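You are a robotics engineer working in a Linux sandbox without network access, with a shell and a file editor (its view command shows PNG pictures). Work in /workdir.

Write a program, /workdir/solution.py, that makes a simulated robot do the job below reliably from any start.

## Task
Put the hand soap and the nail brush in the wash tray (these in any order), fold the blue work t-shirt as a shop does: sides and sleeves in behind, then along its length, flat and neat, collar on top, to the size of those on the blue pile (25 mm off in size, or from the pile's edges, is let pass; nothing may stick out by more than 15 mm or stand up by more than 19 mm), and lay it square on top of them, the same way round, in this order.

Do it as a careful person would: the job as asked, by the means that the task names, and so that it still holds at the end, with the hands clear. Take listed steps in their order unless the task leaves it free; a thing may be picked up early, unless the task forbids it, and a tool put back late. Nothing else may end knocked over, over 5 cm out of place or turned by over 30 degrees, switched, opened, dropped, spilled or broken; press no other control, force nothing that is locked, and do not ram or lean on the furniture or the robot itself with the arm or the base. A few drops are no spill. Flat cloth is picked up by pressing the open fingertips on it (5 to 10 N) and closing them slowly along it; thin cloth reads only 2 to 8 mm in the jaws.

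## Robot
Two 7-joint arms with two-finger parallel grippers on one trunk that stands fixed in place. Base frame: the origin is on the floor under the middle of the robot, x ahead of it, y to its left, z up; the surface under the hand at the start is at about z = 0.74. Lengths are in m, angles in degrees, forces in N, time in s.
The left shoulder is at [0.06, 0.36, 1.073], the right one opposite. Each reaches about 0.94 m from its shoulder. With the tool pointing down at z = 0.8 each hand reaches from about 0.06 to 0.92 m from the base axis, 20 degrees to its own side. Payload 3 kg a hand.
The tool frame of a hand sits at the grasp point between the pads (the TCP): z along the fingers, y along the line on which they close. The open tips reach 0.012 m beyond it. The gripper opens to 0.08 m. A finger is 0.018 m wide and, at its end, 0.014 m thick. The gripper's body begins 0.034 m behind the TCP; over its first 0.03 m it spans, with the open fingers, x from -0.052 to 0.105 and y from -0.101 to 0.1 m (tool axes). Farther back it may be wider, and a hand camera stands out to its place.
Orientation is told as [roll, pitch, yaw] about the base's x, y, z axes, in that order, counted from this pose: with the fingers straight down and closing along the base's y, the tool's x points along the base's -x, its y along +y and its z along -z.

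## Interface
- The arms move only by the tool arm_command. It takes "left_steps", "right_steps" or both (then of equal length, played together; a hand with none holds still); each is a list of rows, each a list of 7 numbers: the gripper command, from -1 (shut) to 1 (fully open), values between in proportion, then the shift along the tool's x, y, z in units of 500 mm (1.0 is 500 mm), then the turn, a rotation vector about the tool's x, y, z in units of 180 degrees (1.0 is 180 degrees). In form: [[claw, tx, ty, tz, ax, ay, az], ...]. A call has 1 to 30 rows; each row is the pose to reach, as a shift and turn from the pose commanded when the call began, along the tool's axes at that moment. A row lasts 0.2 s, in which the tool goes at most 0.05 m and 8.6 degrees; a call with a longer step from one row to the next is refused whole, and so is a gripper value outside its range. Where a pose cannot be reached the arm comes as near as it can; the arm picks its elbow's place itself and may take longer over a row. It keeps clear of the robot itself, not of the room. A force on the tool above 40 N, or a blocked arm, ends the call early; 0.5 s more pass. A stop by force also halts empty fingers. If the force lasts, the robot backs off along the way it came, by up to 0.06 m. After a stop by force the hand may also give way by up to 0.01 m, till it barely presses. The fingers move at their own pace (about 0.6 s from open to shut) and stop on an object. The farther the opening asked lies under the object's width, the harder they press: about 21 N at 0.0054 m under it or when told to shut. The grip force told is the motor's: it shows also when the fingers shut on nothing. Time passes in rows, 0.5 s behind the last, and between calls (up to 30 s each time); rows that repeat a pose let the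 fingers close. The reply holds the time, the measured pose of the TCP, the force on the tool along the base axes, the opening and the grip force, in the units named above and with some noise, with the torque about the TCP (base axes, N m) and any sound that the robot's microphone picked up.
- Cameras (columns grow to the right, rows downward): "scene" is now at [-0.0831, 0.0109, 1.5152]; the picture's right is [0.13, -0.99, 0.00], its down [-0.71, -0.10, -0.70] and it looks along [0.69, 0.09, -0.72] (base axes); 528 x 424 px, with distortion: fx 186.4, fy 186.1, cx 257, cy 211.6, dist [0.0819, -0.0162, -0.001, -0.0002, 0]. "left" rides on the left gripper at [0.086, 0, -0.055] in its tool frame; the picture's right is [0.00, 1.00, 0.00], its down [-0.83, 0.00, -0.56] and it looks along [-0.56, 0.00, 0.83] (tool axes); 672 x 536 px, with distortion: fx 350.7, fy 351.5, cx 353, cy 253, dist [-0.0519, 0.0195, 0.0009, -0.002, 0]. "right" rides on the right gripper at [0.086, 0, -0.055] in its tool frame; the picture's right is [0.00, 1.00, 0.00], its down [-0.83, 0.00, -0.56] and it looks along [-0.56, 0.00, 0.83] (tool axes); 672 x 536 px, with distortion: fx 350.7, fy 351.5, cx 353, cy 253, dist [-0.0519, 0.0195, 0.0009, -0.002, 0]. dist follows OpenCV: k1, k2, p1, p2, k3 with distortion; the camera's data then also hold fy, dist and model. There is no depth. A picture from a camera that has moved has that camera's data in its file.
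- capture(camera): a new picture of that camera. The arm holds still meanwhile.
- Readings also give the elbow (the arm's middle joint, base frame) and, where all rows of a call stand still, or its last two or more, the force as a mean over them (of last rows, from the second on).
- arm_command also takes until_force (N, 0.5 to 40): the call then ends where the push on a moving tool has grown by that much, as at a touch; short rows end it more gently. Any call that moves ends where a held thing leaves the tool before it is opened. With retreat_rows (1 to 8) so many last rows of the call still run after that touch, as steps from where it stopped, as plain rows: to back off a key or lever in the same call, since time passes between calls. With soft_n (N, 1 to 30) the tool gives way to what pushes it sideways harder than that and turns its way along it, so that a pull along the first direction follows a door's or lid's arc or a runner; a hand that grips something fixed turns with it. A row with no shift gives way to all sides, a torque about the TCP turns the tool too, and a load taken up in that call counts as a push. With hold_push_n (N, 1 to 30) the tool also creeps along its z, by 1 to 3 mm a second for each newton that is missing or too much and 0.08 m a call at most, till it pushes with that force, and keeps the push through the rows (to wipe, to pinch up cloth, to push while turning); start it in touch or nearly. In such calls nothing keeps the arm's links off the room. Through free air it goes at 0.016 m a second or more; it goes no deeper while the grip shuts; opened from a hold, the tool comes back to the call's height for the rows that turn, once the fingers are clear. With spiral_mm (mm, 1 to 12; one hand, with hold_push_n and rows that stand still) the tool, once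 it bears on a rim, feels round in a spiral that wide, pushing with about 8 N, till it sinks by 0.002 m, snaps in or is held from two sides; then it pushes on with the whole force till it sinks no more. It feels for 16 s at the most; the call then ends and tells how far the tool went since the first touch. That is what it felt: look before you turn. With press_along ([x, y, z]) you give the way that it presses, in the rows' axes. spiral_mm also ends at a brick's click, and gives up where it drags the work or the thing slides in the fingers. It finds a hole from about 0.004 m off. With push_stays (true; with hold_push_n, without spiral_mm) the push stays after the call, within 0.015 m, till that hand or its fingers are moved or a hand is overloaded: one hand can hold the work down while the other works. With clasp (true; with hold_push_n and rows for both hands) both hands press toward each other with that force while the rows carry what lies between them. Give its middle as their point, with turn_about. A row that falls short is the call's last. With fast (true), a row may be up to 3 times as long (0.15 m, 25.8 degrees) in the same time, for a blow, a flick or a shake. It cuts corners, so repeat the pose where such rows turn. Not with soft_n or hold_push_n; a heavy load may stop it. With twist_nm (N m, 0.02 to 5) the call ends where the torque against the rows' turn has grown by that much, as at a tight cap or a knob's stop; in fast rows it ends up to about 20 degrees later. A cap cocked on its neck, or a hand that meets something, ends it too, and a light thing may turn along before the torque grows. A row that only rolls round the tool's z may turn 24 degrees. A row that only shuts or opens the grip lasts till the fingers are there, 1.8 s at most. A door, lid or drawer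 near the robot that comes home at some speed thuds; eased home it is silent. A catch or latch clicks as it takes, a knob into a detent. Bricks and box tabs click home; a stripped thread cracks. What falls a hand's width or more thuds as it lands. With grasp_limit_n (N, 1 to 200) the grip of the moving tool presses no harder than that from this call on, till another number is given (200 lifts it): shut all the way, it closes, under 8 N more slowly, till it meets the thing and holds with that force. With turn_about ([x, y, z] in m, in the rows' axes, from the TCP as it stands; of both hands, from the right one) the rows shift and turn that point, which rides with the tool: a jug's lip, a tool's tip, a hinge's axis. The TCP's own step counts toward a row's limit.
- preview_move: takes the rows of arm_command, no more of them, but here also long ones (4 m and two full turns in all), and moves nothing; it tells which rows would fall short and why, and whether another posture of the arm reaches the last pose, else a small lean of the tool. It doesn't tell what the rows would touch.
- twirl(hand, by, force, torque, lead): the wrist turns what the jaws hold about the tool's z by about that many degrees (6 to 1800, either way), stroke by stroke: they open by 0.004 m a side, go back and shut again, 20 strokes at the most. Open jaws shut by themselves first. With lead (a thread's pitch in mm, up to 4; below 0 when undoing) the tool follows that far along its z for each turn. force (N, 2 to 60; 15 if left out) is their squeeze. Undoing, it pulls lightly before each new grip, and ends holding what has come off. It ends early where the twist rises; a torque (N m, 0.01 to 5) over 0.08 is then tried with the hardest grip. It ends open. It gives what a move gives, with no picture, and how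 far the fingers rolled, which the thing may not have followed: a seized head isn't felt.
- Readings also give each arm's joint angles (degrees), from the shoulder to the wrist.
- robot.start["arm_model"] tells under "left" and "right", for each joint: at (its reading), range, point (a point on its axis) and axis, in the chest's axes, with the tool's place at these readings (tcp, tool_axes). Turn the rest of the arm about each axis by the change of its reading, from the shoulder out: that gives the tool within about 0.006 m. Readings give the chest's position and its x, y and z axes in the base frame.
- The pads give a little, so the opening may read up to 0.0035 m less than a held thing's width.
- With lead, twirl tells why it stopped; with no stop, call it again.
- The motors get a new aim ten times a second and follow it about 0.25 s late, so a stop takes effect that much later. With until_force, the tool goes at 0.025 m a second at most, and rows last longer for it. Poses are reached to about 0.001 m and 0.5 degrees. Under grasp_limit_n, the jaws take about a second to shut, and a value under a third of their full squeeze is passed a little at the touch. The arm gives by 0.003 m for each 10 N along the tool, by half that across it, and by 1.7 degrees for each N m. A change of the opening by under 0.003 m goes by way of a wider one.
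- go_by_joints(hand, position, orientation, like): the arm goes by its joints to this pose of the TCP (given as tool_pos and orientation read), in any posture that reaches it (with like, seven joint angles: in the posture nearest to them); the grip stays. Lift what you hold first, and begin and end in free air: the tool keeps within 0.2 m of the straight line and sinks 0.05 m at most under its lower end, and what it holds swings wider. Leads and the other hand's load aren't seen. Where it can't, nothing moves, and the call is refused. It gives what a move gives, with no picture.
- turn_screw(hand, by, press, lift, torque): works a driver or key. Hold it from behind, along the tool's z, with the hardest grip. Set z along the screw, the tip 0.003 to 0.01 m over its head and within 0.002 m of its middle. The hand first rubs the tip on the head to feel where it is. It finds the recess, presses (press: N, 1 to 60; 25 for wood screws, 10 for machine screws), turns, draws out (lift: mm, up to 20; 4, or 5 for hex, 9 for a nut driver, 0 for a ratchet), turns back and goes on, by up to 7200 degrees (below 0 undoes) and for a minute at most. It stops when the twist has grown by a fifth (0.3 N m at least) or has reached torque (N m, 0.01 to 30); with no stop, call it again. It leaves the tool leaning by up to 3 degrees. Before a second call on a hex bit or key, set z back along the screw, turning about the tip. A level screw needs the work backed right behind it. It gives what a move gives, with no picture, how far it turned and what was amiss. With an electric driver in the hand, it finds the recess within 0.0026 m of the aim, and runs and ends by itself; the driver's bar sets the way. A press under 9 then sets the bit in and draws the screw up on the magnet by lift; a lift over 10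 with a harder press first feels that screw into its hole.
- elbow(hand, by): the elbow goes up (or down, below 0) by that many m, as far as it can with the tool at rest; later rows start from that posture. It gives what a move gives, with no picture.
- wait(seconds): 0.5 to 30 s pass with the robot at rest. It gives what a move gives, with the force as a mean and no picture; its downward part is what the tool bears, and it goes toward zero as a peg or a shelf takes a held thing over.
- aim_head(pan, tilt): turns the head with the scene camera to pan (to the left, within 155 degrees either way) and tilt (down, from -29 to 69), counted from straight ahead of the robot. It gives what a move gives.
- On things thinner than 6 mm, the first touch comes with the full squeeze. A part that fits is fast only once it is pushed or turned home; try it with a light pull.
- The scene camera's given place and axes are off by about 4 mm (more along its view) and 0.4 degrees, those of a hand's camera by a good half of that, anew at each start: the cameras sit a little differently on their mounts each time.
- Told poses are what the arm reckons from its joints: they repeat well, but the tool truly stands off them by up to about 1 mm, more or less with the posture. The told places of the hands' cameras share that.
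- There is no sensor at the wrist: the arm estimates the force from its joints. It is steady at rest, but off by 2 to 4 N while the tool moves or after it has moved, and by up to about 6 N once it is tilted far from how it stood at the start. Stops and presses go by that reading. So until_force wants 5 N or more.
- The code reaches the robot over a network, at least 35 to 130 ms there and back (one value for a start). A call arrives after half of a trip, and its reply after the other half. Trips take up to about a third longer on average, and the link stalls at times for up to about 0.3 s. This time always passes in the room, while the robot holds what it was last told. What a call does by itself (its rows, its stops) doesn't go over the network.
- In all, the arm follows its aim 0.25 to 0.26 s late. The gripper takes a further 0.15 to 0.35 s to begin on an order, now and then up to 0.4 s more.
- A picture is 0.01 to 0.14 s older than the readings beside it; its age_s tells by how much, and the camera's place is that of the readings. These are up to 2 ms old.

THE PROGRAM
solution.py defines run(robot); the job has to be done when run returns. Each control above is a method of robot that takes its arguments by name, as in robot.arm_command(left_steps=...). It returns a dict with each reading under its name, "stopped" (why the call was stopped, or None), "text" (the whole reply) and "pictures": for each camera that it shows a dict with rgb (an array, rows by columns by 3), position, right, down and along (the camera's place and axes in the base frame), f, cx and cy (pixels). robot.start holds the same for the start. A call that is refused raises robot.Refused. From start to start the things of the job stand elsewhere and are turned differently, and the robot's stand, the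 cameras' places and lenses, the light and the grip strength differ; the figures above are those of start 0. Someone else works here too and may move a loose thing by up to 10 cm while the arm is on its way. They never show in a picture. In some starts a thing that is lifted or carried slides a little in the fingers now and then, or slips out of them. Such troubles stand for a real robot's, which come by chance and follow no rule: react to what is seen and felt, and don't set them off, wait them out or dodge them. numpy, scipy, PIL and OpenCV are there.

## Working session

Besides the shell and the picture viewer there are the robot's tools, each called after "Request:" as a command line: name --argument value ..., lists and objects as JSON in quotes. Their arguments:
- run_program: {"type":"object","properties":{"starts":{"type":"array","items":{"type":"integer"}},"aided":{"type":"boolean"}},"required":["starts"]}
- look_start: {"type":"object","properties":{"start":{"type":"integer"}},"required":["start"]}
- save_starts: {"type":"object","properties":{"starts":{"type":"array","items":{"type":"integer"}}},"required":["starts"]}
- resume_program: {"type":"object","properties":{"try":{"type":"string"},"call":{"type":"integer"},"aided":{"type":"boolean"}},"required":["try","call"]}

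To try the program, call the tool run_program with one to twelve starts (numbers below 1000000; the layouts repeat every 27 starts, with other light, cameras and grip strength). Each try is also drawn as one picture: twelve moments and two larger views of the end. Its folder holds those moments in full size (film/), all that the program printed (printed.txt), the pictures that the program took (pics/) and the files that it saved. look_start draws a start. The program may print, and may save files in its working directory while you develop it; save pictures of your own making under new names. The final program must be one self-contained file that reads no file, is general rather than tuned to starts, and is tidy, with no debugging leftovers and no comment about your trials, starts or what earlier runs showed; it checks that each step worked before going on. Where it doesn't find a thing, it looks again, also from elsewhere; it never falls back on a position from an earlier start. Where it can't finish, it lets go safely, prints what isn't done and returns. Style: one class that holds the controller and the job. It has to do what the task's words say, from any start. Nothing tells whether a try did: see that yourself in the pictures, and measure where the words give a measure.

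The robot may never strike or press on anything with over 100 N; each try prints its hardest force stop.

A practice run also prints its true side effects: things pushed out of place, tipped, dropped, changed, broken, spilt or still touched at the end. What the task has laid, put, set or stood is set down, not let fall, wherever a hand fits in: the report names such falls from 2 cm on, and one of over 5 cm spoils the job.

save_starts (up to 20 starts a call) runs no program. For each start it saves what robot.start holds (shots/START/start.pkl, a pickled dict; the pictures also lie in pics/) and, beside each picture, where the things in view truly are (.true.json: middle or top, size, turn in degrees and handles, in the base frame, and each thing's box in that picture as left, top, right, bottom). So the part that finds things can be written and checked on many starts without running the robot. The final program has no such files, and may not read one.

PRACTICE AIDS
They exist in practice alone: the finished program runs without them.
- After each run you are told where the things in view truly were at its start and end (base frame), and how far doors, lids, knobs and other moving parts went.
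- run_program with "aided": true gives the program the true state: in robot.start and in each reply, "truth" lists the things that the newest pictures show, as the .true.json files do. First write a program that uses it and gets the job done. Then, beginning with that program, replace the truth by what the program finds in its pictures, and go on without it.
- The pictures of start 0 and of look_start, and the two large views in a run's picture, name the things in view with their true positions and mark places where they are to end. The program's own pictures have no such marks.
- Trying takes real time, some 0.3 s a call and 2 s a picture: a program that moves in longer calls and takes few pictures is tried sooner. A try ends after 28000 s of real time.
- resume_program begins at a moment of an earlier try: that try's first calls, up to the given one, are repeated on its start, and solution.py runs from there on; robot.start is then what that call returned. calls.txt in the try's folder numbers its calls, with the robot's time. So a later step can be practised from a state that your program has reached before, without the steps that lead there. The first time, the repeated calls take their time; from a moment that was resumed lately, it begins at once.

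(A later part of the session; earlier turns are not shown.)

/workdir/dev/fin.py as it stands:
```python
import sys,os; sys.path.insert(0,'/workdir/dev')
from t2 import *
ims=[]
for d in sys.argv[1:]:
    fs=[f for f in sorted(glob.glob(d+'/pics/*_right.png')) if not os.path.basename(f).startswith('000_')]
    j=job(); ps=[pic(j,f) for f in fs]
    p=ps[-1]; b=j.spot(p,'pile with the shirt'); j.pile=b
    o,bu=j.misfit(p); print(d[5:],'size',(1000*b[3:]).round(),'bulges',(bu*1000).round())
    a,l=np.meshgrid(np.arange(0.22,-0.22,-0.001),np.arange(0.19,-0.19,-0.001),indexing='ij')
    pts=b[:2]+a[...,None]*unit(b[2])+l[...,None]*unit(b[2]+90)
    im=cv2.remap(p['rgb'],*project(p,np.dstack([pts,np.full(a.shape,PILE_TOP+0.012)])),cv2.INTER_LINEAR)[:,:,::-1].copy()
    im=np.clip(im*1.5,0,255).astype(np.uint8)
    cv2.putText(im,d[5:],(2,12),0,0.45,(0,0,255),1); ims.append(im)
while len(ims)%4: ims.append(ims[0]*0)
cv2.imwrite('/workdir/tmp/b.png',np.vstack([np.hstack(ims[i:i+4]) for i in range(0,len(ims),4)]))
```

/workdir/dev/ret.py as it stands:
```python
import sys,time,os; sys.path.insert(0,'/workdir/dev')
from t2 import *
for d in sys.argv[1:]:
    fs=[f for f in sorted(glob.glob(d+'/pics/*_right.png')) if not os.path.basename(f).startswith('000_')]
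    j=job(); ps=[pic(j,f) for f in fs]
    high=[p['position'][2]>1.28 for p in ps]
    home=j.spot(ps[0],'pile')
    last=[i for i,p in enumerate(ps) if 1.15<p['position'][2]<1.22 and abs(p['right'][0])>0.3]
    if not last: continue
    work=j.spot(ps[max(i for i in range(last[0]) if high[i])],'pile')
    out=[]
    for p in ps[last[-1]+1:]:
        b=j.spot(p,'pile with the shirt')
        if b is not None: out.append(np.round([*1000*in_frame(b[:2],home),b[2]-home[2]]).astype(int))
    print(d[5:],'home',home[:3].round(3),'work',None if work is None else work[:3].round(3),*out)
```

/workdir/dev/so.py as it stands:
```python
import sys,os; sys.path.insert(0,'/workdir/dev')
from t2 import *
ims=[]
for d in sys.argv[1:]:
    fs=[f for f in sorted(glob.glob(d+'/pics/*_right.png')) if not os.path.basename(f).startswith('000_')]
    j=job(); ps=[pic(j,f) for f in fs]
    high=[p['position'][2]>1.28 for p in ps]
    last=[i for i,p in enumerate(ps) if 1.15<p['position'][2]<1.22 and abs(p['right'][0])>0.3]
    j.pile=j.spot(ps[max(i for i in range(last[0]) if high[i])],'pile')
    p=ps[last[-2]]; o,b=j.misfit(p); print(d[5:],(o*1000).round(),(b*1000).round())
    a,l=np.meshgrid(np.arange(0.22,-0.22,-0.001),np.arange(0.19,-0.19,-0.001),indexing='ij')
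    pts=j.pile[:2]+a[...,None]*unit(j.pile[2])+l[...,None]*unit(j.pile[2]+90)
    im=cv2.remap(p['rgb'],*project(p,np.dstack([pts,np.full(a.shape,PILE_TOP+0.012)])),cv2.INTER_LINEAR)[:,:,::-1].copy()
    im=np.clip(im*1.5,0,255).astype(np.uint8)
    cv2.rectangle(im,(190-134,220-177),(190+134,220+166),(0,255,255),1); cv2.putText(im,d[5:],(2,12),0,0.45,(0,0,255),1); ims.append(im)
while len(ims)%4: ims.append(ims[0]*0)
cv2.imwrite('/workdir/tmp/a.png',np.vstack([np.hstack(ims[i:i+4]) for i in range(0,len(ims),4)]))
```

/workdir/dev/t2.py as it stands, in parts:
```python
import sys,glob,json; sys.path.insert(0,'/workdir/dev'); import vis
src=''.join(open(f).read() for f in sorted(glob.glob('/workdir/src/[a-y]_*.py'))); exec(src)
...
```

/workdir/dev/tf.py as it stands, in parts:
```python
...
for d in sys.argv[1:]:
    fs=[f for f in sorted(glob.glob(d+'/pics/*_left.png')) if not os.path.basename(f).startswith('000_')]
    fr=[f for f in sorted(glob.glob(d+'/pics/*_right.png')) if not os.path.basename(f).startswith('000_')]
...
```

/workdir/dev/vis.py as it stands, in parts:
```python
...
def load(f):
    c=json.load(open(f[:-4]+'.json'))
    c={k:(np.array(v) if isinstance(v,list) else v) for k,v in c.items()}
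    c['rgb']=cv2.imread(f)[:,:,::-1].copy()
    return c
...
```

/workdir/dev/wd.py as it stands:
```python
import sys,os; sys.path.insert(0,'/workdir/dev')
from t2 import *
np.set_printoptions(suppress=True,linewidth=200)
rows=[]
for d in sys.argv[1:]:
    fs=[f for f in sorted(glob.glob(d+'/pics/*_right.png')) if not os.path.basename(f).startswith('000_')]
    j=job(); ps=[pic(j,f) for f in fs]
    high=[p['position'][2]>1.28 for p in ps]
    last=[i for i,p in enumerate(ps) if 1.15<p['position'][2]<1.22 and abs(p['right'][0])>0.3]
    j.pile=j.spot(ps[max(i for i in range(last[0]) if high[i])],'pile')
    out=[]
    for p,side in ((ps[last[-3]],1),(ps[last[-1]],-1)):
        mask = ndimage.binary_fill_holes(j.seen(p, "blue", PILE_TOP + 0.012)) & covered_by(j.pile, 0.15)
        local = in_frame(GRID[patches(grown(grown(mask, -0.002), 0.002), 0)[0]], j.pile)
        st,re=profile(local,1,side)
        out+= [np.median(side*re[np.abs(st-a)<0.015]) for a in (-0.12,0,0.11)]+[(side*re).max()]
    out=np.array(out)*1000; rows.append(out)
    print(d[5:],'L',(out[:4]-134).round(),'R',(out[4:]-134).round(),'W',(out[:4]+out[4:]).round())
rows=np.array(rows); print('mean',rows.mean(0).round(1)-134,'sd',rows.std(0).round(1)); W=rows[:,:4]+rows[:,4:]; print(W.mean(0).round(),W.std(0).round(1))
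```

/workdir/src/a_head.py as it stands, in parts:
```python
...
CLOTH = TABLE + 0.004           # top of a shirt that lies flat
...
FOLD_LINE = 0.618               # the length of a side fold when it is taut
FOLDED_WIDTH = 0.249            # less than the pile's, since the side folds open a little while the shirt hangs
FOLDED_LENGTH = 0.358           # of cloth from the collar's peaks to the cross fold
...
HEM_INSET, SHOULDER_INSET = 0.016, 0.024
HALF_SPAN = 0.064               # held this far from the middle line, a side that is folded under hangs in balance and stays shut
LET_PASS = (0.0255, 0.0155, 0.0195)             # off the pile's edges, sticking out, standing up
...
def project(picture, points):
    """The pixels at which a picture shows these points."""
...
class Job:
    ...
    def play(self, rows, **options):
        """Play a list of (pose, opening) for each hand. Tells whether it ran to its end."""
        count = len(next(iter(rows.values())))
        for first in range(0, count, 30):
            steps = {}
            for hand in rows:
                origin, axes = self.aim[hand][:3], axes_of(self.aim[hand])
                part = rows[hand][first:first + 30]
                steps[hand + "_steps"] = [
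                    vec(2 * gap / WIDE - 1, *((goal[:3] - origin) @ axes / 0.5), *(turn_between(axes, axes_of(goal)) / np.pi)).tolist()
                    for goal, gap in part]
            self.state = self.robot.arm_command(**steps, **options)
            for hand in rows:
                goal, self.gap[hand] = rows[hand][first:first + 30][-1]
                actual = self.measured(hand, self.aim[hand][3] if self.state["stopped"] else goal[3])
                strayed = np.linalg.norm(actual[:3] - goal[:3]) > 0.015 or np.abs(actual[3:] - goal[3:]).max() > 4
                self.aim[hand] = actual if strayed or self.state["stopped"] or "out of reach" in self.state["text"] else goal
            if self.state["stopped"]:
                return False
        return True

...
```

View /workdir/tmp/a.png

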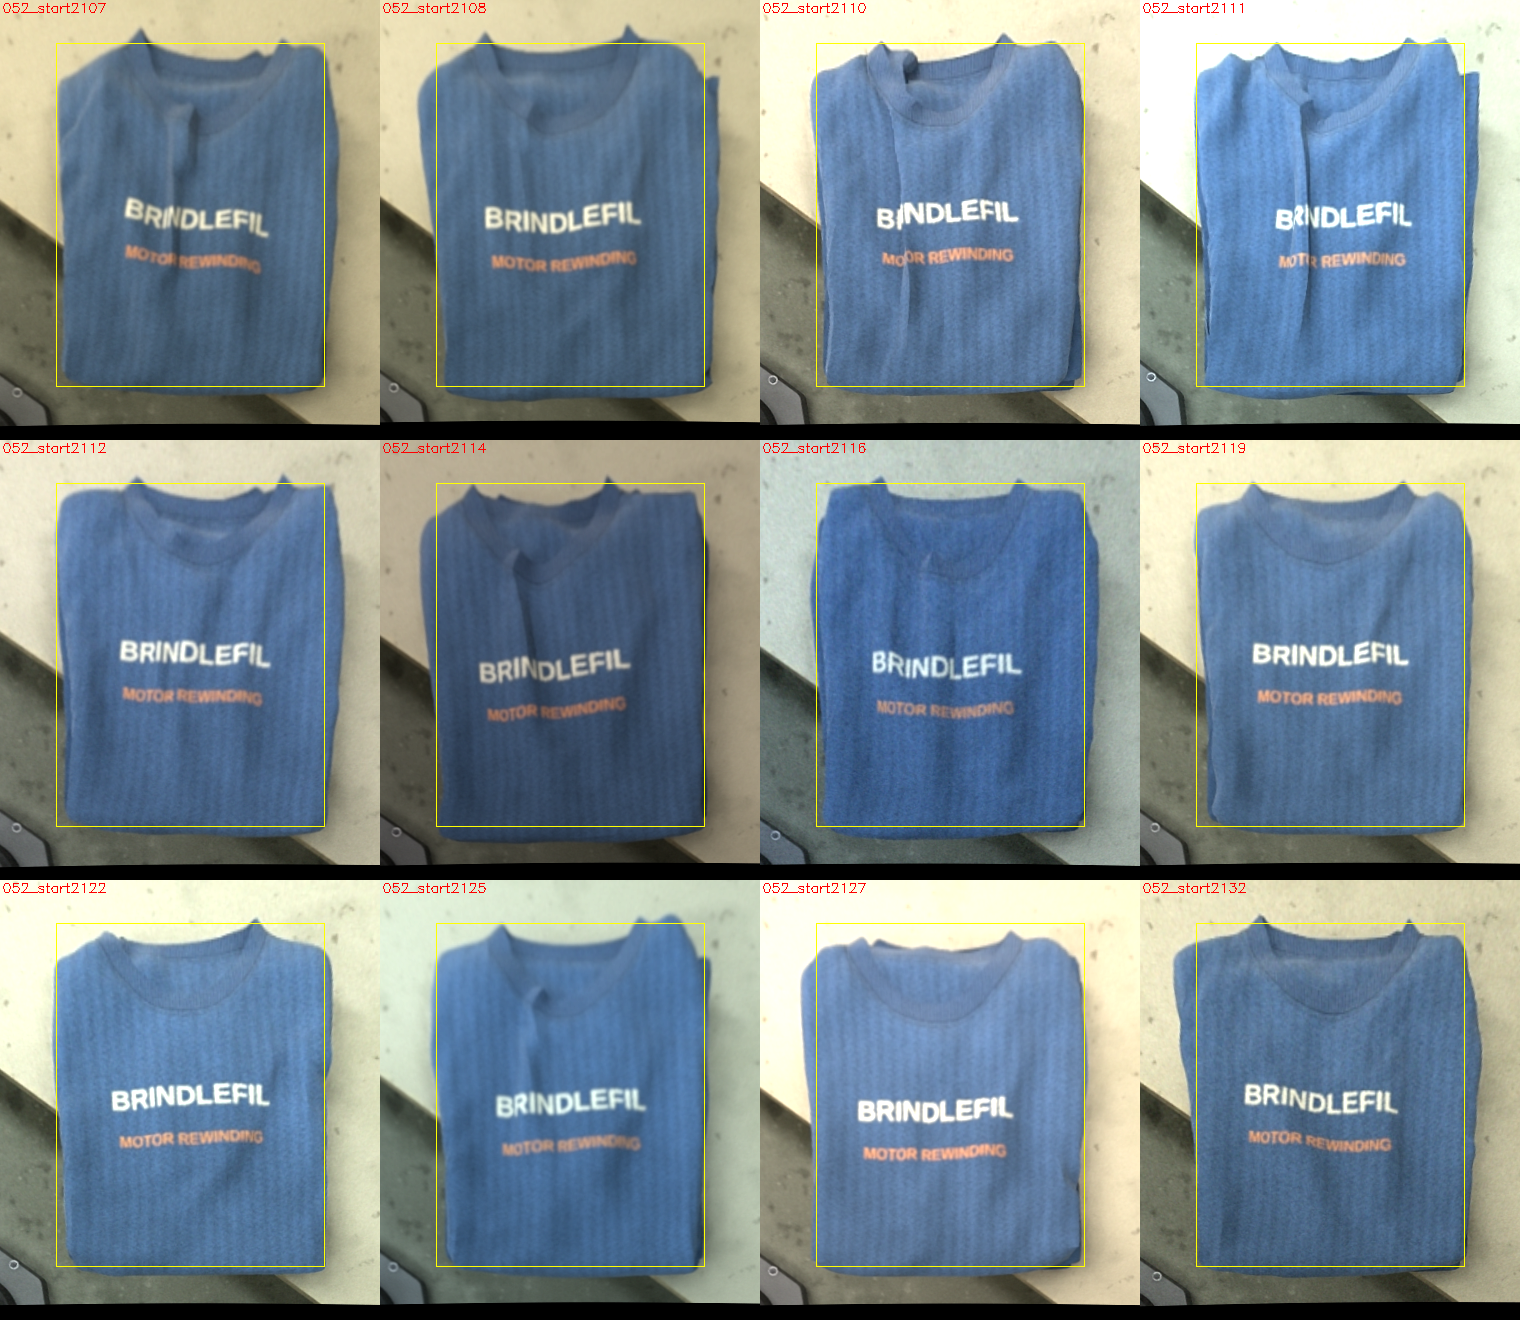

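```bash
cd /workdir; cp tmp/a.png tmp/a052.png; sed 's#tmp/a.png#tmp/c1.png#' dev/so.py > dev/so1.py; sed 's#tmp/a.png#tmp/c2.png#' dev/so.py > dev/so2.py; python dev/so1.py runs/045_* >/dev/null & python dev/so2.py runs/049_* > /dev/null; wait; python -c "
import cv2,numpy as np
a=np.hstack([cv2.imread('tmp/c1.png'),cv2.imread('tmp/c2.png')]); cv2.imwrite('tmp/c.png',cv2.resize(a,None,fx=0.62,fy=0.62,interpolation=cv2.INTER_AREA))"; cat runs/045_*/printed.txt | grep -o "sticks.*" | tr '\n' ';'
```

```text
sticks out by 6 mm and stands up by 10 mm.;sticks out by 6 mm and stands up by 8 mm.;sticks out by 11 mm and stands up by 15 mm.;sticks out by 15 mm and stands up by 9 mm.;sticks out by 10 mm and stands up by 10 mm.;sticks out by 5 mm and stands up by 9 mm.;sticks out by 5 mm and stands up by 8 mm.;sticks out by 9 mm and stands up by 9 mm.;sticks out by 14 mm and stands up by 8 mm.;sticks out by 8 mm and stands up by 8 mm.;sticks out by 10 mm and stands up by 8 mm.;sticks out by 12 mm and stands up by 10 mm.;
```

View /workdir/tmp/c.png

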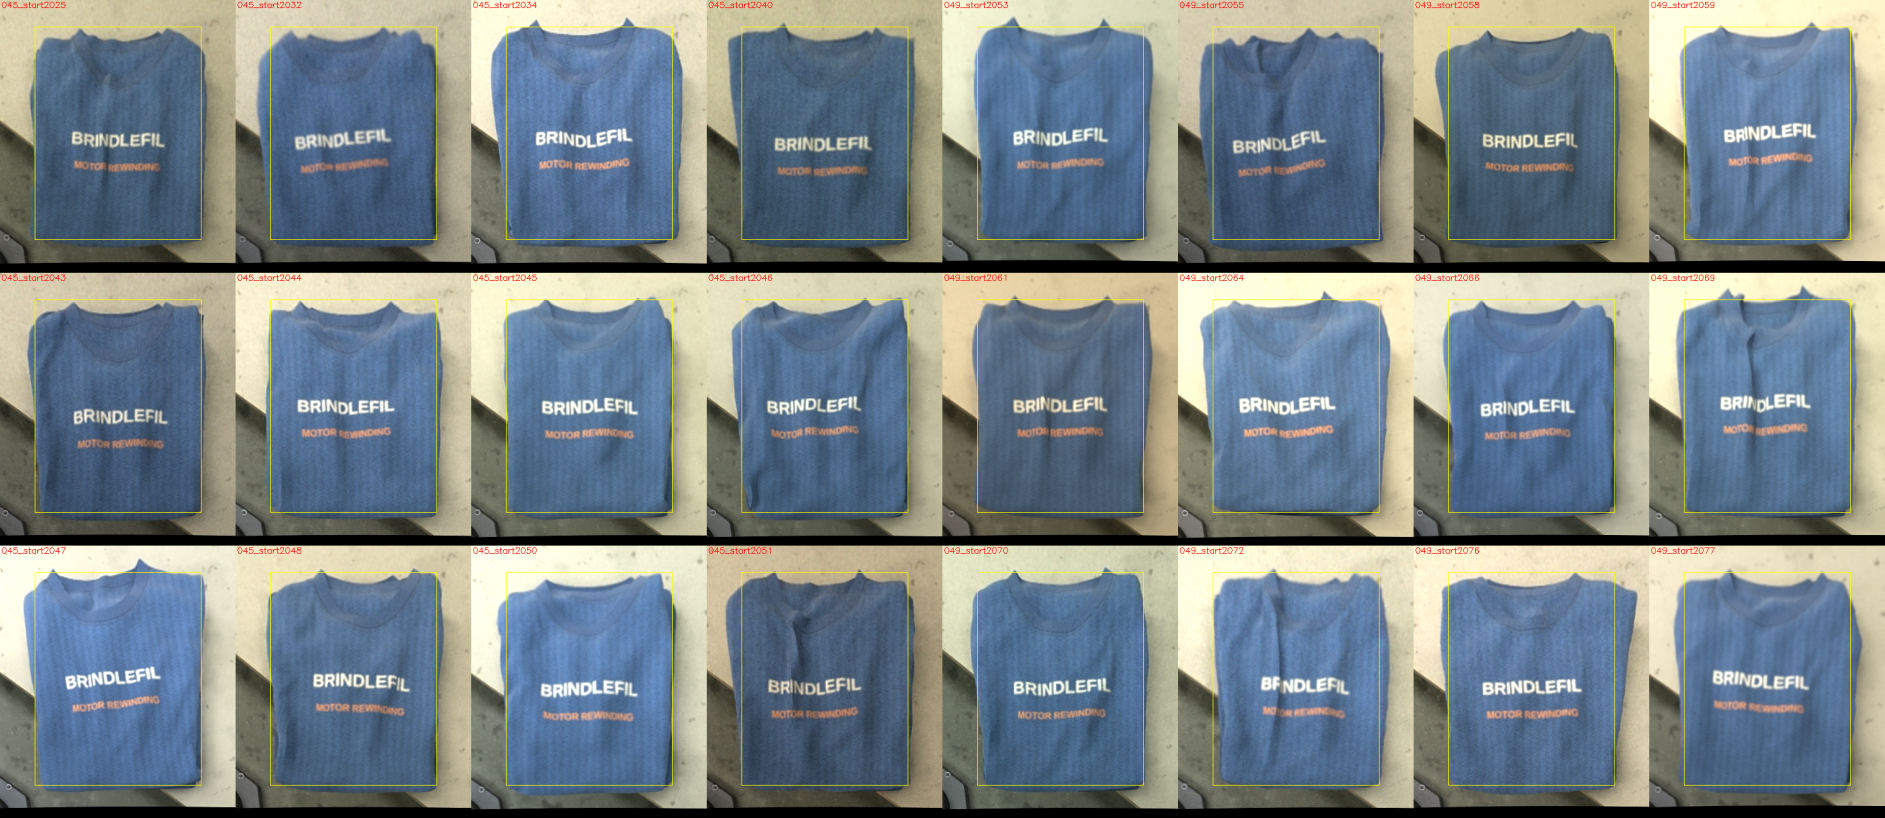

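```bash
cd /workdir; cat > dev/strips.py <<'EOF'
import sys,os; sys.path.insert(0,'/workdir/dev')
from t2 import *
ims=[]
num=lambda f:int(os.path.basename(f)[:3])
for d in sys.argv[1:]:
    fs=[f for f in sorted(glob.glob(d+'/pics/*_right.png')) if num(f)]
    ps=[vis.load(f) for f in fs]
    last=[i for i,p in enumerate(ps) if 1.15<p['position'][2]<1.22 and abs(p['right'][0])>0.3]
    ls=[f for f in sorted(glob.glob(d+'/pics/*_left.png')) if 0<num(f)<num(fs[last[0]])]
    p=vis.load(ls[-1])
    x,y=np.meshgrid(np.arange(0.85,0.48,-0.001),np.arange(0.42,-0.14,-0.001),indexing='ij')
    im=cv2.remap(p['rgb'],*project(p,np.dstack([x,y,np.full(x.shape,CLOTH+0.004)])),cv2.INTER_LINEAR)[:,:,::-1].copy()
    im=np.clip(im*1.6,0,255).astype(np.uint8); cv2.putText(im,d[5:],(2,14),0,0.5,(0,0,255),1); ims.append(im)
cv2.imwrite('/workdir/tmp/c.png',np.vstack([np.hstack(ims[i:i+3]) for i in range(0,len(ims),3)]))
EOF
python dev/strips.py runs/052_start{2107,2110,2111,2114,2125,2119} runs/051_start2082 runs/049_start{2069,2072}
```

```text
(no output)
```

View /workdir/tmp/c.png

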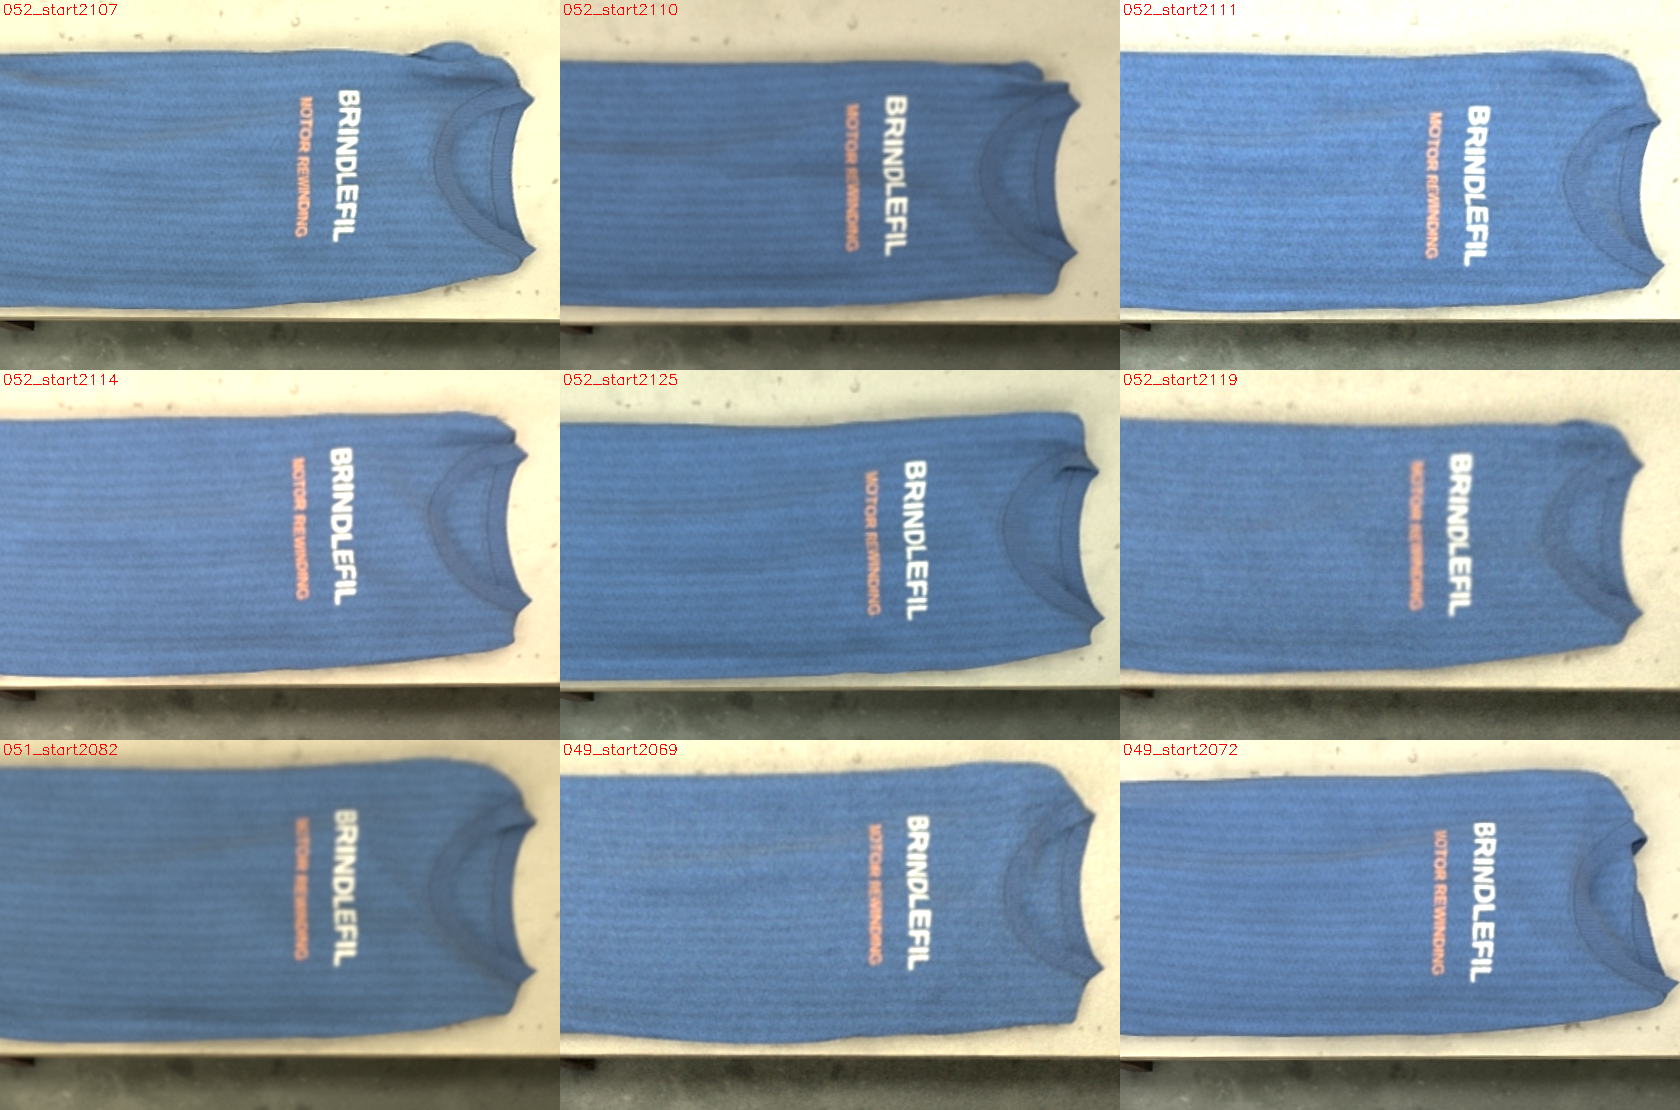

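```bash
cd /workdir; sed -i 's/^FOLDED_WIDTH = 0.249/FOLDED_WIDTH = 0.254/; s/^HALF_SPAN = 0.064/HALF_SPAN = 0.067/' src/a_head.py; diff -r tmp/src_v11 src; cat src/[a-z]_*.py > solution.py; python -c "import ast;ast.parse(open('solution.py').read())"; rm -rf tmp/src_v12; cp -r src tmp/src_v12; cp solution.py tmp/sol_v12.py
```

```text
diff -r tmp/src_v11/a_head.py src/a_head.py
51c51
< FOLDED_WIDTH = 0.249            # less than the pile's, since the side folds open a little while the shirt hangs
---
> FOLDED_WIDTH = 0.254            # less than the pile's, since the side folds open a little while the shirt hangs
62c62
< HALF_SPAN = 0.064               # held this far from the middle line, a side that is folded under hangs in balance and stays shut
---
> HALF_SPAN = 0.067               # held this far from the middle line, a side that is folded under hangs in balance and stays shut
```

Request:
run_program --starts '[2136,2140,2144,2145,2150,2151,2155,2157,2158,2159]'

```text
start 2136: the program ran to its end; ended at 396 s after 181 calls; force stops 1, the hardest at 40 N; side effects: none; picture: runs/053_start2136/film.png
truly, at the start (base frame, m): hand soap middle [0.617, -0.145, 0.752], turned -98.0 degrees; wash tray top [0.695, 0.33, 0.744], turned -90.0 degrees; nail brush middle [0.69, -0.271, 0.753], turned -102.0 degrees; blue work t-shirt middle [0.768, -0.025, 0.764], its own corners (two of the hem, then the upper outer ends) [[0.737, 0.151, 0.75], [0.764, 0.064, 0.741], [0.823, 0.102, 0.741], [0.798, 0.022, 0.784]], the middle of its top edge [0.762, 0.011, 0.776], 22% lying open; wash tray middle [0.695, 0.33, 0.751], turned -90.0 degrees
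truly, at the end (base frame, m): hand soap middle [0.722, 0.327, 0.756], turned -90.0 degrees; wash tray top [0.695, 0.327, 0.744], turned -90.0 degrees; nail brush middle [0.662, 0.315, 0.76], turned -90.0 degrees; blue work t-shirt middle [0.798, -0.526, 0.791], its own corners (two of the hem, then the upper outer ends) [[0.961, -0.487, 0.784], [0.934, -0.626, 0.785], [0.877, -0.561, 0.784], [0.881, -0.577, 0.796]], the middle of its top edge [0.973, -0.546, 0.781], 28% lying open
The shirt lies on the pile: its edges are within 16 mm of the pile's, it sticks out by 8 mm and stands up by 8 mm.

start 2140: the program ran to its end; ended at 398 s after 183 calls; force stops 0; side effects: none; picture: runs/053_start2140/film.png
truly, at the start (base frame, m): hand soap middle [0.593, -0.199, 0.752], turned -76.0 degrees; wash tray top [0.695, 0.33, 0.744], turned -90.0 degrees; nail brush middle [0.585, -0.336, 0.753], turned -104.0 degrees; blue work t-shirt middle [0.768, -0.025, 0.764], its own corners (two of the hem, then the upper outer ends) [[0.737, 0.15, 0.75], [0.764, 0.064, 0.741], [0.823, 0.102, 0.741], [0.798, 0.021, 0.784]], the middle of its top edge [0.762, 0.011, 0.776], 22% lying open; wash tray middle [0.695, 0.33, 0.751], turned -90.0 degrees
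truly, at the end (base frame, m): hand soap middle [0.72, 0.326, 0.756], turned -90.0 degrees; wash tray top [0.696, 0.33, 0.744], turned -90.0 degrees; nail brush middle [0.658, 0.328, 0.757], turned -90.0 degrees; blue work t-shirt middle [0.804, -0.432, 0.791], its own corners (two of the hem, then the upper outer ends) [[0.957, -0.409, 0.79], [0.939, -0.506, 0.787], [0.887, -0.464, 0.784], [0.874, -0.503, 0.793]], the middle of its top edge [0.983, -0.433, 0.781], 27% lying open
The shirt lies on the pile: its edges are within 10 mm of the pile's, it sticks out by 11 mm and stands up by 10 mm.

start 2144: the program ran to its end; ended at 84 s after 48 calls; force stops 0; side effects: wash brush on the floor; wash brush was dropped, not set down; picture: runs/053_start2144/film.png
truly, at the start (base frame, m): hand soap middle [0.588, -0.08, 0.752], turned -93.0 degrees; wash tray top [0.695, 0.33, 0.744], turned -90.0 degrees; nail brush middle [0.592, -0.254, 0.753], turned -89.0 degrees; blue work t-shirt middle [0.768, -0.025, 0.764], its own corners (two of the hem, then the upper outer ends) [[0.737, 0.15, 0.75], [0.764, 0.064, 0.741], [0.823, 0.102, 0.741], [0.798, 0.021, 0.784]], the middle of its top edge [0.762, 0.011, 0.776], 22% lying open; wash tray middle [0.695, 0.33, 0.751], turned -90.0 degrees
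truly, at the end (base frame, m): hand soap middle [0.72, 0.326, 0.756], turned -90.0 degrees; wash tray top [0.695, 0.33, 0.744], turned -90.0 degrees; nail brush middle [0.443, 0.137, 0.013], turned 81.0 degrees; blue work t-shirt middle [0.768, -0.025, 0.764], its own corners (two of the hem, then the upper outer ends) [[0.737, 0.15, 0.75], [0.764, 0.064, 0.741], [0.823, 0.102, 0.741], [0.798, 0.021, 0.784]], the middle of its top edge [0.762, 0.011, 0.776], 22% lying open
Not done: the tray is not filled and the shirt is not folded (the nail brush is not to be seen).

start 2145: the program ran to its end; ended at 451 s after 214 calls; force stops 2, the hardest at 40 N; side effects: none; picture: runs/053_start2145/film.png
truly, at the start (base frame, m): hand soap middle [0.681, -0.228, 0.752], turned -87.0 degrees; wash tray top [0.695, 0.33, 0.744], turned -90.0 degrees; nail brush middle [0.59, -0.306, 0.753], turned -72.0 degrees; blue work t-shirt middle [0.768, -0.025, 0.764], its own corners (two of the hem, then the upper outer ends) [[0.737, 0.15, 0.75], [0.764, 0.064, 0.741], [0.823, 0.102, 0.741], [0.798, 0.021, 0.784]], the middle of its top edge [0.762, 0.011, 0.776], 22% lying open; wash tray middle [0.695, 0.33, 0.751], turned -90.0 degrees; folded blue t-shirt middle [0.853, -0.525, 0.769], turned -104.0 degrees
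truly, at the end (base frame, m): hand soap middle [0.723, 0.327, 0.756], turned -89.0 degrees; wash tray top [0.695, 0.329, 0.744], turned -89.0 degrees; nail brush middle [0.659, 0.328, 0.757], turned -90.0 degrees; blue work t-shirt middle [0.832, -0.535, 0.79], its own corners (two of the hem, then the upper outer ends) [[0.971, -0.525, 0.791], [0.96, -0.646, 0.786], [0.896, -0.547, 0.784], [0.935, -0.577, 0.79]], the middle of its top edge [1.006, -0.576, 0.781], 28% lying open
The shirt lies on the pile: its edges are within 9 mm of the pile's, it sticks out by 13 mm and stands up by 10 mm.

start 2150: the program ran to its end; ended at 378 s after 169 calls; force stops 2, the hardest at 40 N; side effects: none; picture: runs/053_start2150/film.png
truly, at the start (base frame, m): hand soap middle [0.587, -0.104, 0.752], turned -91.0 degrees; wash tray top [0.695, 0.33, 0.744], turned -90.0 degrees; nail brush middle [0.609, -0.202, 0.753], turned -60.0 degrees; blue work t-shirt middle [0.768, -0.025, 0.764], its own corners (two of the hem, then the upper outer ends) [[0.737, 0.15, 0.75], [0.764, 0.064, 0.741], [0.823, 0.102, 0.741], [0.798, 0.021, 0.784]], the middle of its top edge [0.762, 0.011, 0.776], 22% lying open; wash tray middle [0.695, 0.33, 0.751], turned -90.0 degrees
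truly, at the end (base frame, m): hand soap middle [0.723, 0.328, 0.756], turned -90.0 degrees; wash tray top [0.696, 0.329, 0.744], turned -90.0 degrees; nail brush middle [0.659, 0.329, 0.757], turned -90.0 degrees; blue work t-shirt middle [0.857, -0.504, 0.791], its own corners (two of the hem, then the upper outer ends) [[0.987, -0.4, 0.785], [1.017, -0.529, 0.792], [0.92, -0.47, 0.784], [0.96, -0.538, 0.794]], the middle of its top edge [1.021, -0.426, 0.781], 28% lying open
The shirt lies on the pile: its edges are within 5 mm of the pile's, it sticks out by 7 mm and stands up by 8 mm.

start 2151: the program ran to its end; ended at 452 s after 197 calls; force stops 2, the hardest at 40 N; side effects: none; picture: runs/053_start2151/film.png
truly, at the start (base frame, m): hand soap middle [0.626, -0.149, 0.752], turned -121.0 degrees; wash tray top [0.695, 0.33, 0.744], turned -90.0 degrees; nail brush middle [0.606, -0.277, 0.753], turned -99.0 degrees; blue work t-shirt middle [0.768, -0.025, 0.764], its own corners (two of the hem, then the upper outer ends) [[0.737, 0.15, 0.75], [0.764, 0.064, 0.741], [0.823, 0.102, 0.741], [0.798, 0.021, 0.784]], the middle of its top edge [0.762, 0.011, 0.776], 22% lying open; wash tray middle [0.695, 0.33, 0.751], turned -90.0 degrees; folded blue t-shirt middle [0.823, -0.539, 0.769], turned -108.0 degrees
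truly, at the end (base frame, m): hand soap middle [0.723, 0.328, 0.756], turned -90.0 degrees; wash tray top [0.694, 0.33, 0.744], turned -90.0 degrees; nail brush middle [0.656, 0.331, 0.757], turned -91.0 degrees; blue work t-shirt middle [0.806, -0.543, 0.791], its own corners (two of the hem, then the upper outer ends) [[0.966, -0.516, 0.785], [0.925, -0.676, 0.786], [0.898, -0.558, 0.784], [0.889, -0.603, 0.8]], the middle of its top edge [0.964, -0.603, 0.781], 27% lying open
The shirt lies on the pile: its edges are within 7 mm of the pile's, it sticks out by 13 mm and stands up by 9 mm.

start 2155: the program ran to its end; ended at 389 s after 180 calls; force stops 0; side effects: none; picture: runs/053_start2155/film.png
truly, at the start (base frame, m): hand soap middle [0.615, -0.183, 0.752], turned -90.0 degrees; wash tray top [0.695, 0.33, 0.744], turned -90.0 degrees; nail brush middle [0.586, -0.337, 0.753], turned -103.0 degrees; blue work t-shirt middle [0.768, -0.025, 0.764], its own corners (two of the hem, then the upper outer ends) [[0.737, 0.15, 0.75], [0.764, 0.064, 0.741], [0.823, 0.102, 0.741], [0.798, 0.021, 0.784]], the middle of its top edge [0.762, 0.011, 0.776], 22% lying open; wash tray middle [0.695, 0.33, 0.751], turned -90.0 degrees; folded blue t-shirt middle [0.835, -0.42, 0.769], turned -85.0 degrees; folded blue t-shirt middle [0.84, -0.423, 0.749], turned -88.0 degrees
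truly, at the end (base frame, m): hand soap middle [0.726, 0.325, 0.756], turned -90.0 degrees; wash tray top [0.697, 0.326, 0.744], turned -90.0 degrees; nail brush middle [0.661, 0.325, 0.757], turned -90.0 degrees; blue work t-shirt middle [0.81, -0.446, 0.79], its own corners (two of the hem, then the upper outer ends) [[0.978, -0.375, 0.784], [0.96, -0.487, 0.786], [0.908, -0.431, 0.784], [0.881, -0.499, 0.793]], the middle of its top edge [0.978, -0.405, 0.781], 27% lying open
The shirt lies on the pile: its edges are within 9 mm of the pile's, it sticks out by 10 mm and stands up by 10 mm.

start 2157: the program ran to its end; ended at 427 s after 203 calls; force stops 1, the hardest at 40 N; side effects: none; picture: runs/053_start2157/film.png
truly, at the start (base frame, m): hand soap middle [0.631, -0.197, 0.752], turned -110.0 degrees; wash tray top [0.695, 0.33, 0.744], turned -90.0 degrees; nail brush middle [0.721, -0.305, 0.753], turned -86.0 degrees; blue work t-shirt middle [0.768, -0.025, 0.764], its own corners (two of the hem, then the upper outer ends) [[0.737, 0.151, 0.75], [0.764, 0.064, 0.741], [0.823, 0.102, 0.741], [0.798, 0.022, 0.784]], the middle of its top edge [0.762, 0.011, 0.776], 22% lying open; wash tray middle [0.695, 0.33, 0.751], turned -90.0 degrees; folded blue t-shirt middle [0.84, -0.541, 0.769], turned -80.0 degrees; folded blue t-shirt middle [0.844, -0.539, 0.749], turned -83.0 degrees
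truly, at the end (base frame, m): hand soap middle [0.727, 0.326, 0.756], turned -90.0 degrees; wash tray top [0.695, 0.326, 0.744], turned -90.0 degrees; nail brush middle [0.662, 0.326, 0.757], turned -90.0 degrees; blue work t-shirt middle [0.83, -0.557, 0.791], its own corners (two of the hem, then the upper outer ends) [[0.982, -0.453, 0.786], [0.993, -0.572, 0.786], [0.903, -0.532, 0.784], [0.905, -0.613, 0.799]], the middle of its top edge [0.999, -0.523, 0.781], 27% lying open
The shirt lies on the pile: its edges are within 9 mm of the pile's, it sticks out by 8 mm and stands up by 16 mm.

start 2158: the program ran to its end; ended at 363 s after 161 calls; force stops 0; side effects: none; picture: runs/053_start2158/film.png
truly, at the start (base frame, m): hand soap middle [0.582, 0.018, 0.752], turned -83.0 degrees; wash tray top [0.695, 0.43, 0.744], turned -90.0 degrees; nail brush middle [0.615, -0.149, 0.753], turned -72.0 degrees; blue work t-shirt middle [0.768, 0.075, 0.764], its own corners (two of the hem, then the upper outer ends) [[0.737, 0.25, 0.75], [0.764, 0.164, 0.741], [0.823, 0.202, 0.741], [0.798, 0.121, 0.784]], the middle of its top edge [0.762, 0.111, 0.776], 22% lying open; wash tray middle [0.695, 0.43, 0.751], turned -90.0 degrees
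truly, at the end (base frame, m): hand soap middle [0.725, 0.425, 0.756], turned -89.0 degrees; wash tray top [0.696, 0.43, 0.744], turned -90.0 degrees; nail brush middle [0.66, 0.429, 0.757], turned -90.0 degrees; blue work t-shirt middle [0.832, -0.444, 0.791], its own corners (two of the hem, then the upper outer ends) [[0.964, -0.356, 0.791], [0.993, -0.487, 0.79], [0.91, -0.446, 0.784], [0.926, -0.425, 0.795]], the middle of its top edge [1.007, -0.416, 0.781], 29% lying open
The shirt lies on the pile: its edges are within 24 mm of the pile's, it sticks out by 5 mm and stands up by 8 mm.

start 2159: the program ran to its end; ended at 396 s after 184 calls; force stops 1, the hardest at 40 N; side effects: none; picture: runs/053_start2159/film.png
truly, at the start (base frame, m): hand soap middle [0.63, -0.143, 0.752], turned -93.0 degrees; wash tray top [0.695, 0.33, 0.744], turned -90.0 degrees; nail brush middle [0.674, -0.286, 0.753], turned -93.0 degrees; blue work t-shirt middle [0.768, -0.025, 0.764], its own corners (two of the hem, then the upper outer ends) [[0.737, 0.15, 0.75], [0.764, 0.064, 0.741], [0.823, 0.102, 0.741], [0.798, 0.021, 0.784]], the middle of its top edge [0.762, 0.011, 0.776], 22% lying open; wash tray middle [0.695, 0.33, 0.751], turned -90.0 degrees
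truly, at the end (base frame, m): hand soap middle [0.724, 0.326, 0.756], turned -93.0 degrees; wash tray top [0.693, 0.325, 0.744], turned -90.0 degrees; nail brush middle [0.657, 0.323, 0.757], turned -90.0 degrees; blue work t-shirt middle [0.778, -0.572, 0.791], its own corners (two of the hem, then the upper outer ends) [[0.903, -0.463, 0.784], [0.934, -0.575, 0.787], [0.867, -0.536, 0.786], [0.87, -0.598, 0.793]], the middle of its top edge [0.942, -0.509, 0.781], 27% lying open
The shirt lies on the pile: its edges are within 20 mm of the pile's, it sticks out by 7 mm and stands up by 15 mm.
```

```bash
cd /workdir; R=$(ls -d runs/053_* | grep -v 2144); python dev/wd.py $R > tmp/w.txt & python dev/ret.py $R > tmp/r.txt & python dev/so.py $R > tmp/s.txt & python dev/fin.py $R > tmp/f.txt; wait; cat tmp/w.txt tmp/r.txt tmp/s.txt tmp/f.txt; cat runs/053_start2144/calls.txt | tr '\n' ';' | sed 's/arm_command/a/g'; ls runs/053_start2144/pics/*.png | xargs -n1 basename | tr '\n' ' '; python - <<'EOF'
import cv2,glob,numpy as np
f=sorted(glob.glob('runs/053_start2144/pics/*_left.png'))[1:9]
g=sorted(glob.glob('runs/053_start2136/pics/*_left.png'))[-1:]
ims=[]
for x in f+g:
    im=cv2.resize(cv2.imread(x),(504,402)); cv2.putText(im,x[14:18]+' '+x[-12:],(4,18),0,0.6,(0,0,255),2); ims.append(im)
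while len(ims)%3: ims.append(ims[0]*0)
cv2.imwrite('tmp/c.png',np.vstack([np.hstack(ims[i:i+3]) for i in range(0,len(ims),3)]))
EOF
```

```text
053_start2136 L [-1.  6. 16. 17.] R [5. 5. 6. 8.] W [271. 279. 291. 293.]
053_start2140 L [-7. -3.  7.  7.] R [2. 7. 4. 9.] W [263. 272. 279. 284.]
053_start2145 L [-5. -2.  7.  8.] R [ 3.  9. 13. 14.] W [265. 275. 288. 289.]
053_start2150 L [-5. -2.  3.  4.] R [-0.  6.  8.  9.] W [262. 271. 279. 282.]
053_start2151 L [-7. -2.  7.  9.] R [ 3.  6.  8. 12.] W [264. 272. 283. 288.]
053_start2155 L [-4. -1.  8. 10.] R [ 5.  7. 15. 16.] W [269. 274. 292. 294.]
053_start2157 L [-3.  0.  6.  7.] R [ 3.  7. 12. 13.] W [269. 275. 286. 288.]
053_start2158 L [-3. -1.  4.  4.] R [ 9. 22. 26. 28.] W [274. 288. 298. 301.]
053_start2159 L [-4. -2.  3.  4.] R [ 9. 16. 23. 24.] W [272. 282. 294. 296.]
mean [-4.5 -0.8  6.9  7.8  4.2  9.5 12.8 14.8] sd [1.9 2.6 3.7 3.7 3.  5.3 7.1 6.7]
[268. 277. 288. 291.] [4.2 5.1 6.2 5.6]
053_start2136 home [  0.802  -0.531 -12.16 ] work [ 0.615 -0.339 37.779] [-206  119   40] [-150   -6   11] [-9  9  4]
053_start2140 home [ 0.812 -0.423 -6.716] work [ 0.622 -0.335 35.694] [-148  -37   20] [ -5 -10   4]
053_start2145 home [  0.837  -0.523 -14.753] work [ 0.619 -0.347 38.169] [-256  110   52] [-150  -46   18] [-68 -27  11] [  1 -14   4]
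053_start2150 home [ 0.861 -0.497 18.561] work [ 0.618 -0.331 34.42 ] [-180  223   15] [-148   -3    1] [-102   -3    2] [-5  0  3]
053_start2151 home [  0.807  -0.536 -18.684] work [ 0.594 -0.344 35.526] [-262  112   53] [-181  -48    8] [-43 -35   4] [-44  -8   0] [-2 -5  2]
053_start2155 home [ 0.822 -0.429  3.931] work [ 0.625 -0.339 36.024] [-159  -26    6] [ -8 -18   2]
053_start2157 home [ 0.829 -0.544  8.842] work [ 0.615 -0.337 35.108] [-174  215   23] [-132   -7    0] [ 2 -8  2]
053_start2158 home [ 0.834 -0.423 13.304] work [ 0.625 -0.33  35.456] [-156  -15   -2] [ -5 -18   0]
053_start2159 home [ 0.787 -0.555 18.085] work [ 0.626 -0.339 34.666] [-88 232  15] [-52 -15   0] [ -9 -15   0]
053_start2136 [ 9.  6. 16. -2.] [8. 3. 3.]
053_start2140 [-3.  3. 10. -2.] [11.  4.  2.]
053_start2145 [-4.  9.  7.  6.] [13.  5.  2.]
053_start2150 [-2.  3.  5.  5.] [6. 7. 1.]
053_start2151 [-5.  6.  7.  1.] [13.  7.  3.]
053_start2155 [-2.  8.  9. -3.] [10.  9.  2.]
053_start2157 [-3.  9.  7.  7.] [8. 6. 2.]
053_start2158 [-4. 24.  6. 10.] [5. 5. 3.]
053_start2159 [-5. 20. 10.  0.] [6. 7. 4.]
053_start2136 size [336. 283.] bulges [5. 5. 2.]
053_start2140 size [331. 274.] bulges [8. 4. 2.]
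053_start2145 size [338. 285.] bulges [14.  8.  3.]
053_start2150 size [334. 277.] bulges [3. 8. 3.]
053_start2151 size [338. 280.] bulges [12.  9.  2.]
053_start2155 size [324. 284.] bulges [ 9. 10.  4.]
053_start2157 size [343. 286.] bulges [8. 7. 3.]
053_start2158 size [334. 298.] bulges [7. 5. 2.]
053_start2159 size [335. 296.] bulges [8. 8. 3.]
1 2.6 s a;2 2.7 s capture;3 2.9 s capture;4 7.3 s a;5 7.4 s capture;6 8.9 s a;7 10.8 s a;8 13.0 s a;9 17.2 s a;10 19.0 s a;11 20.9 s a;12 23.3 s a;13 23.4 s capture;14 27.2 s a;15 27.4 s capture;16 27.5 s capture;17 31.3 s a;18 31.4 s capture;19 33.0 s a;20 34.8 s a;21 37.0 s a;22 39.2 s a;23 41.0 s a;24 42.7 s a;25 45.1 s a;26 45.2 s capture;27 50.0 s a;28 50.1 s capture;29 51.6 s a;30 53.5 s a;31 55.7 s a;32 58.2 s a;33 60.5 s a;34 60.6 s capture;35 64.3 s a;36 64.5 s capture;37 64.6 s capture;38 67.5 s a;39 67.6 s capture;40 67.7 s capture;41 71.6 s a;42 73.4 s go_by_joints;43 73.5 s capture;44 73.7 s capture;45 75.0 s wait;46 79.2 s a;47 82.1 s a;48 84.3 s a;000_left.png 000_right.png 000_scene.png 002_left.png 003_right.png 006_left.png 016_left.png 019_right.png 020_left.png 022_right.png 033_right.png 035_left.png 043_left.png 046_left.png 047_right.png 049_left.png 050_right.png 054_left.png 055_right.png 
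```

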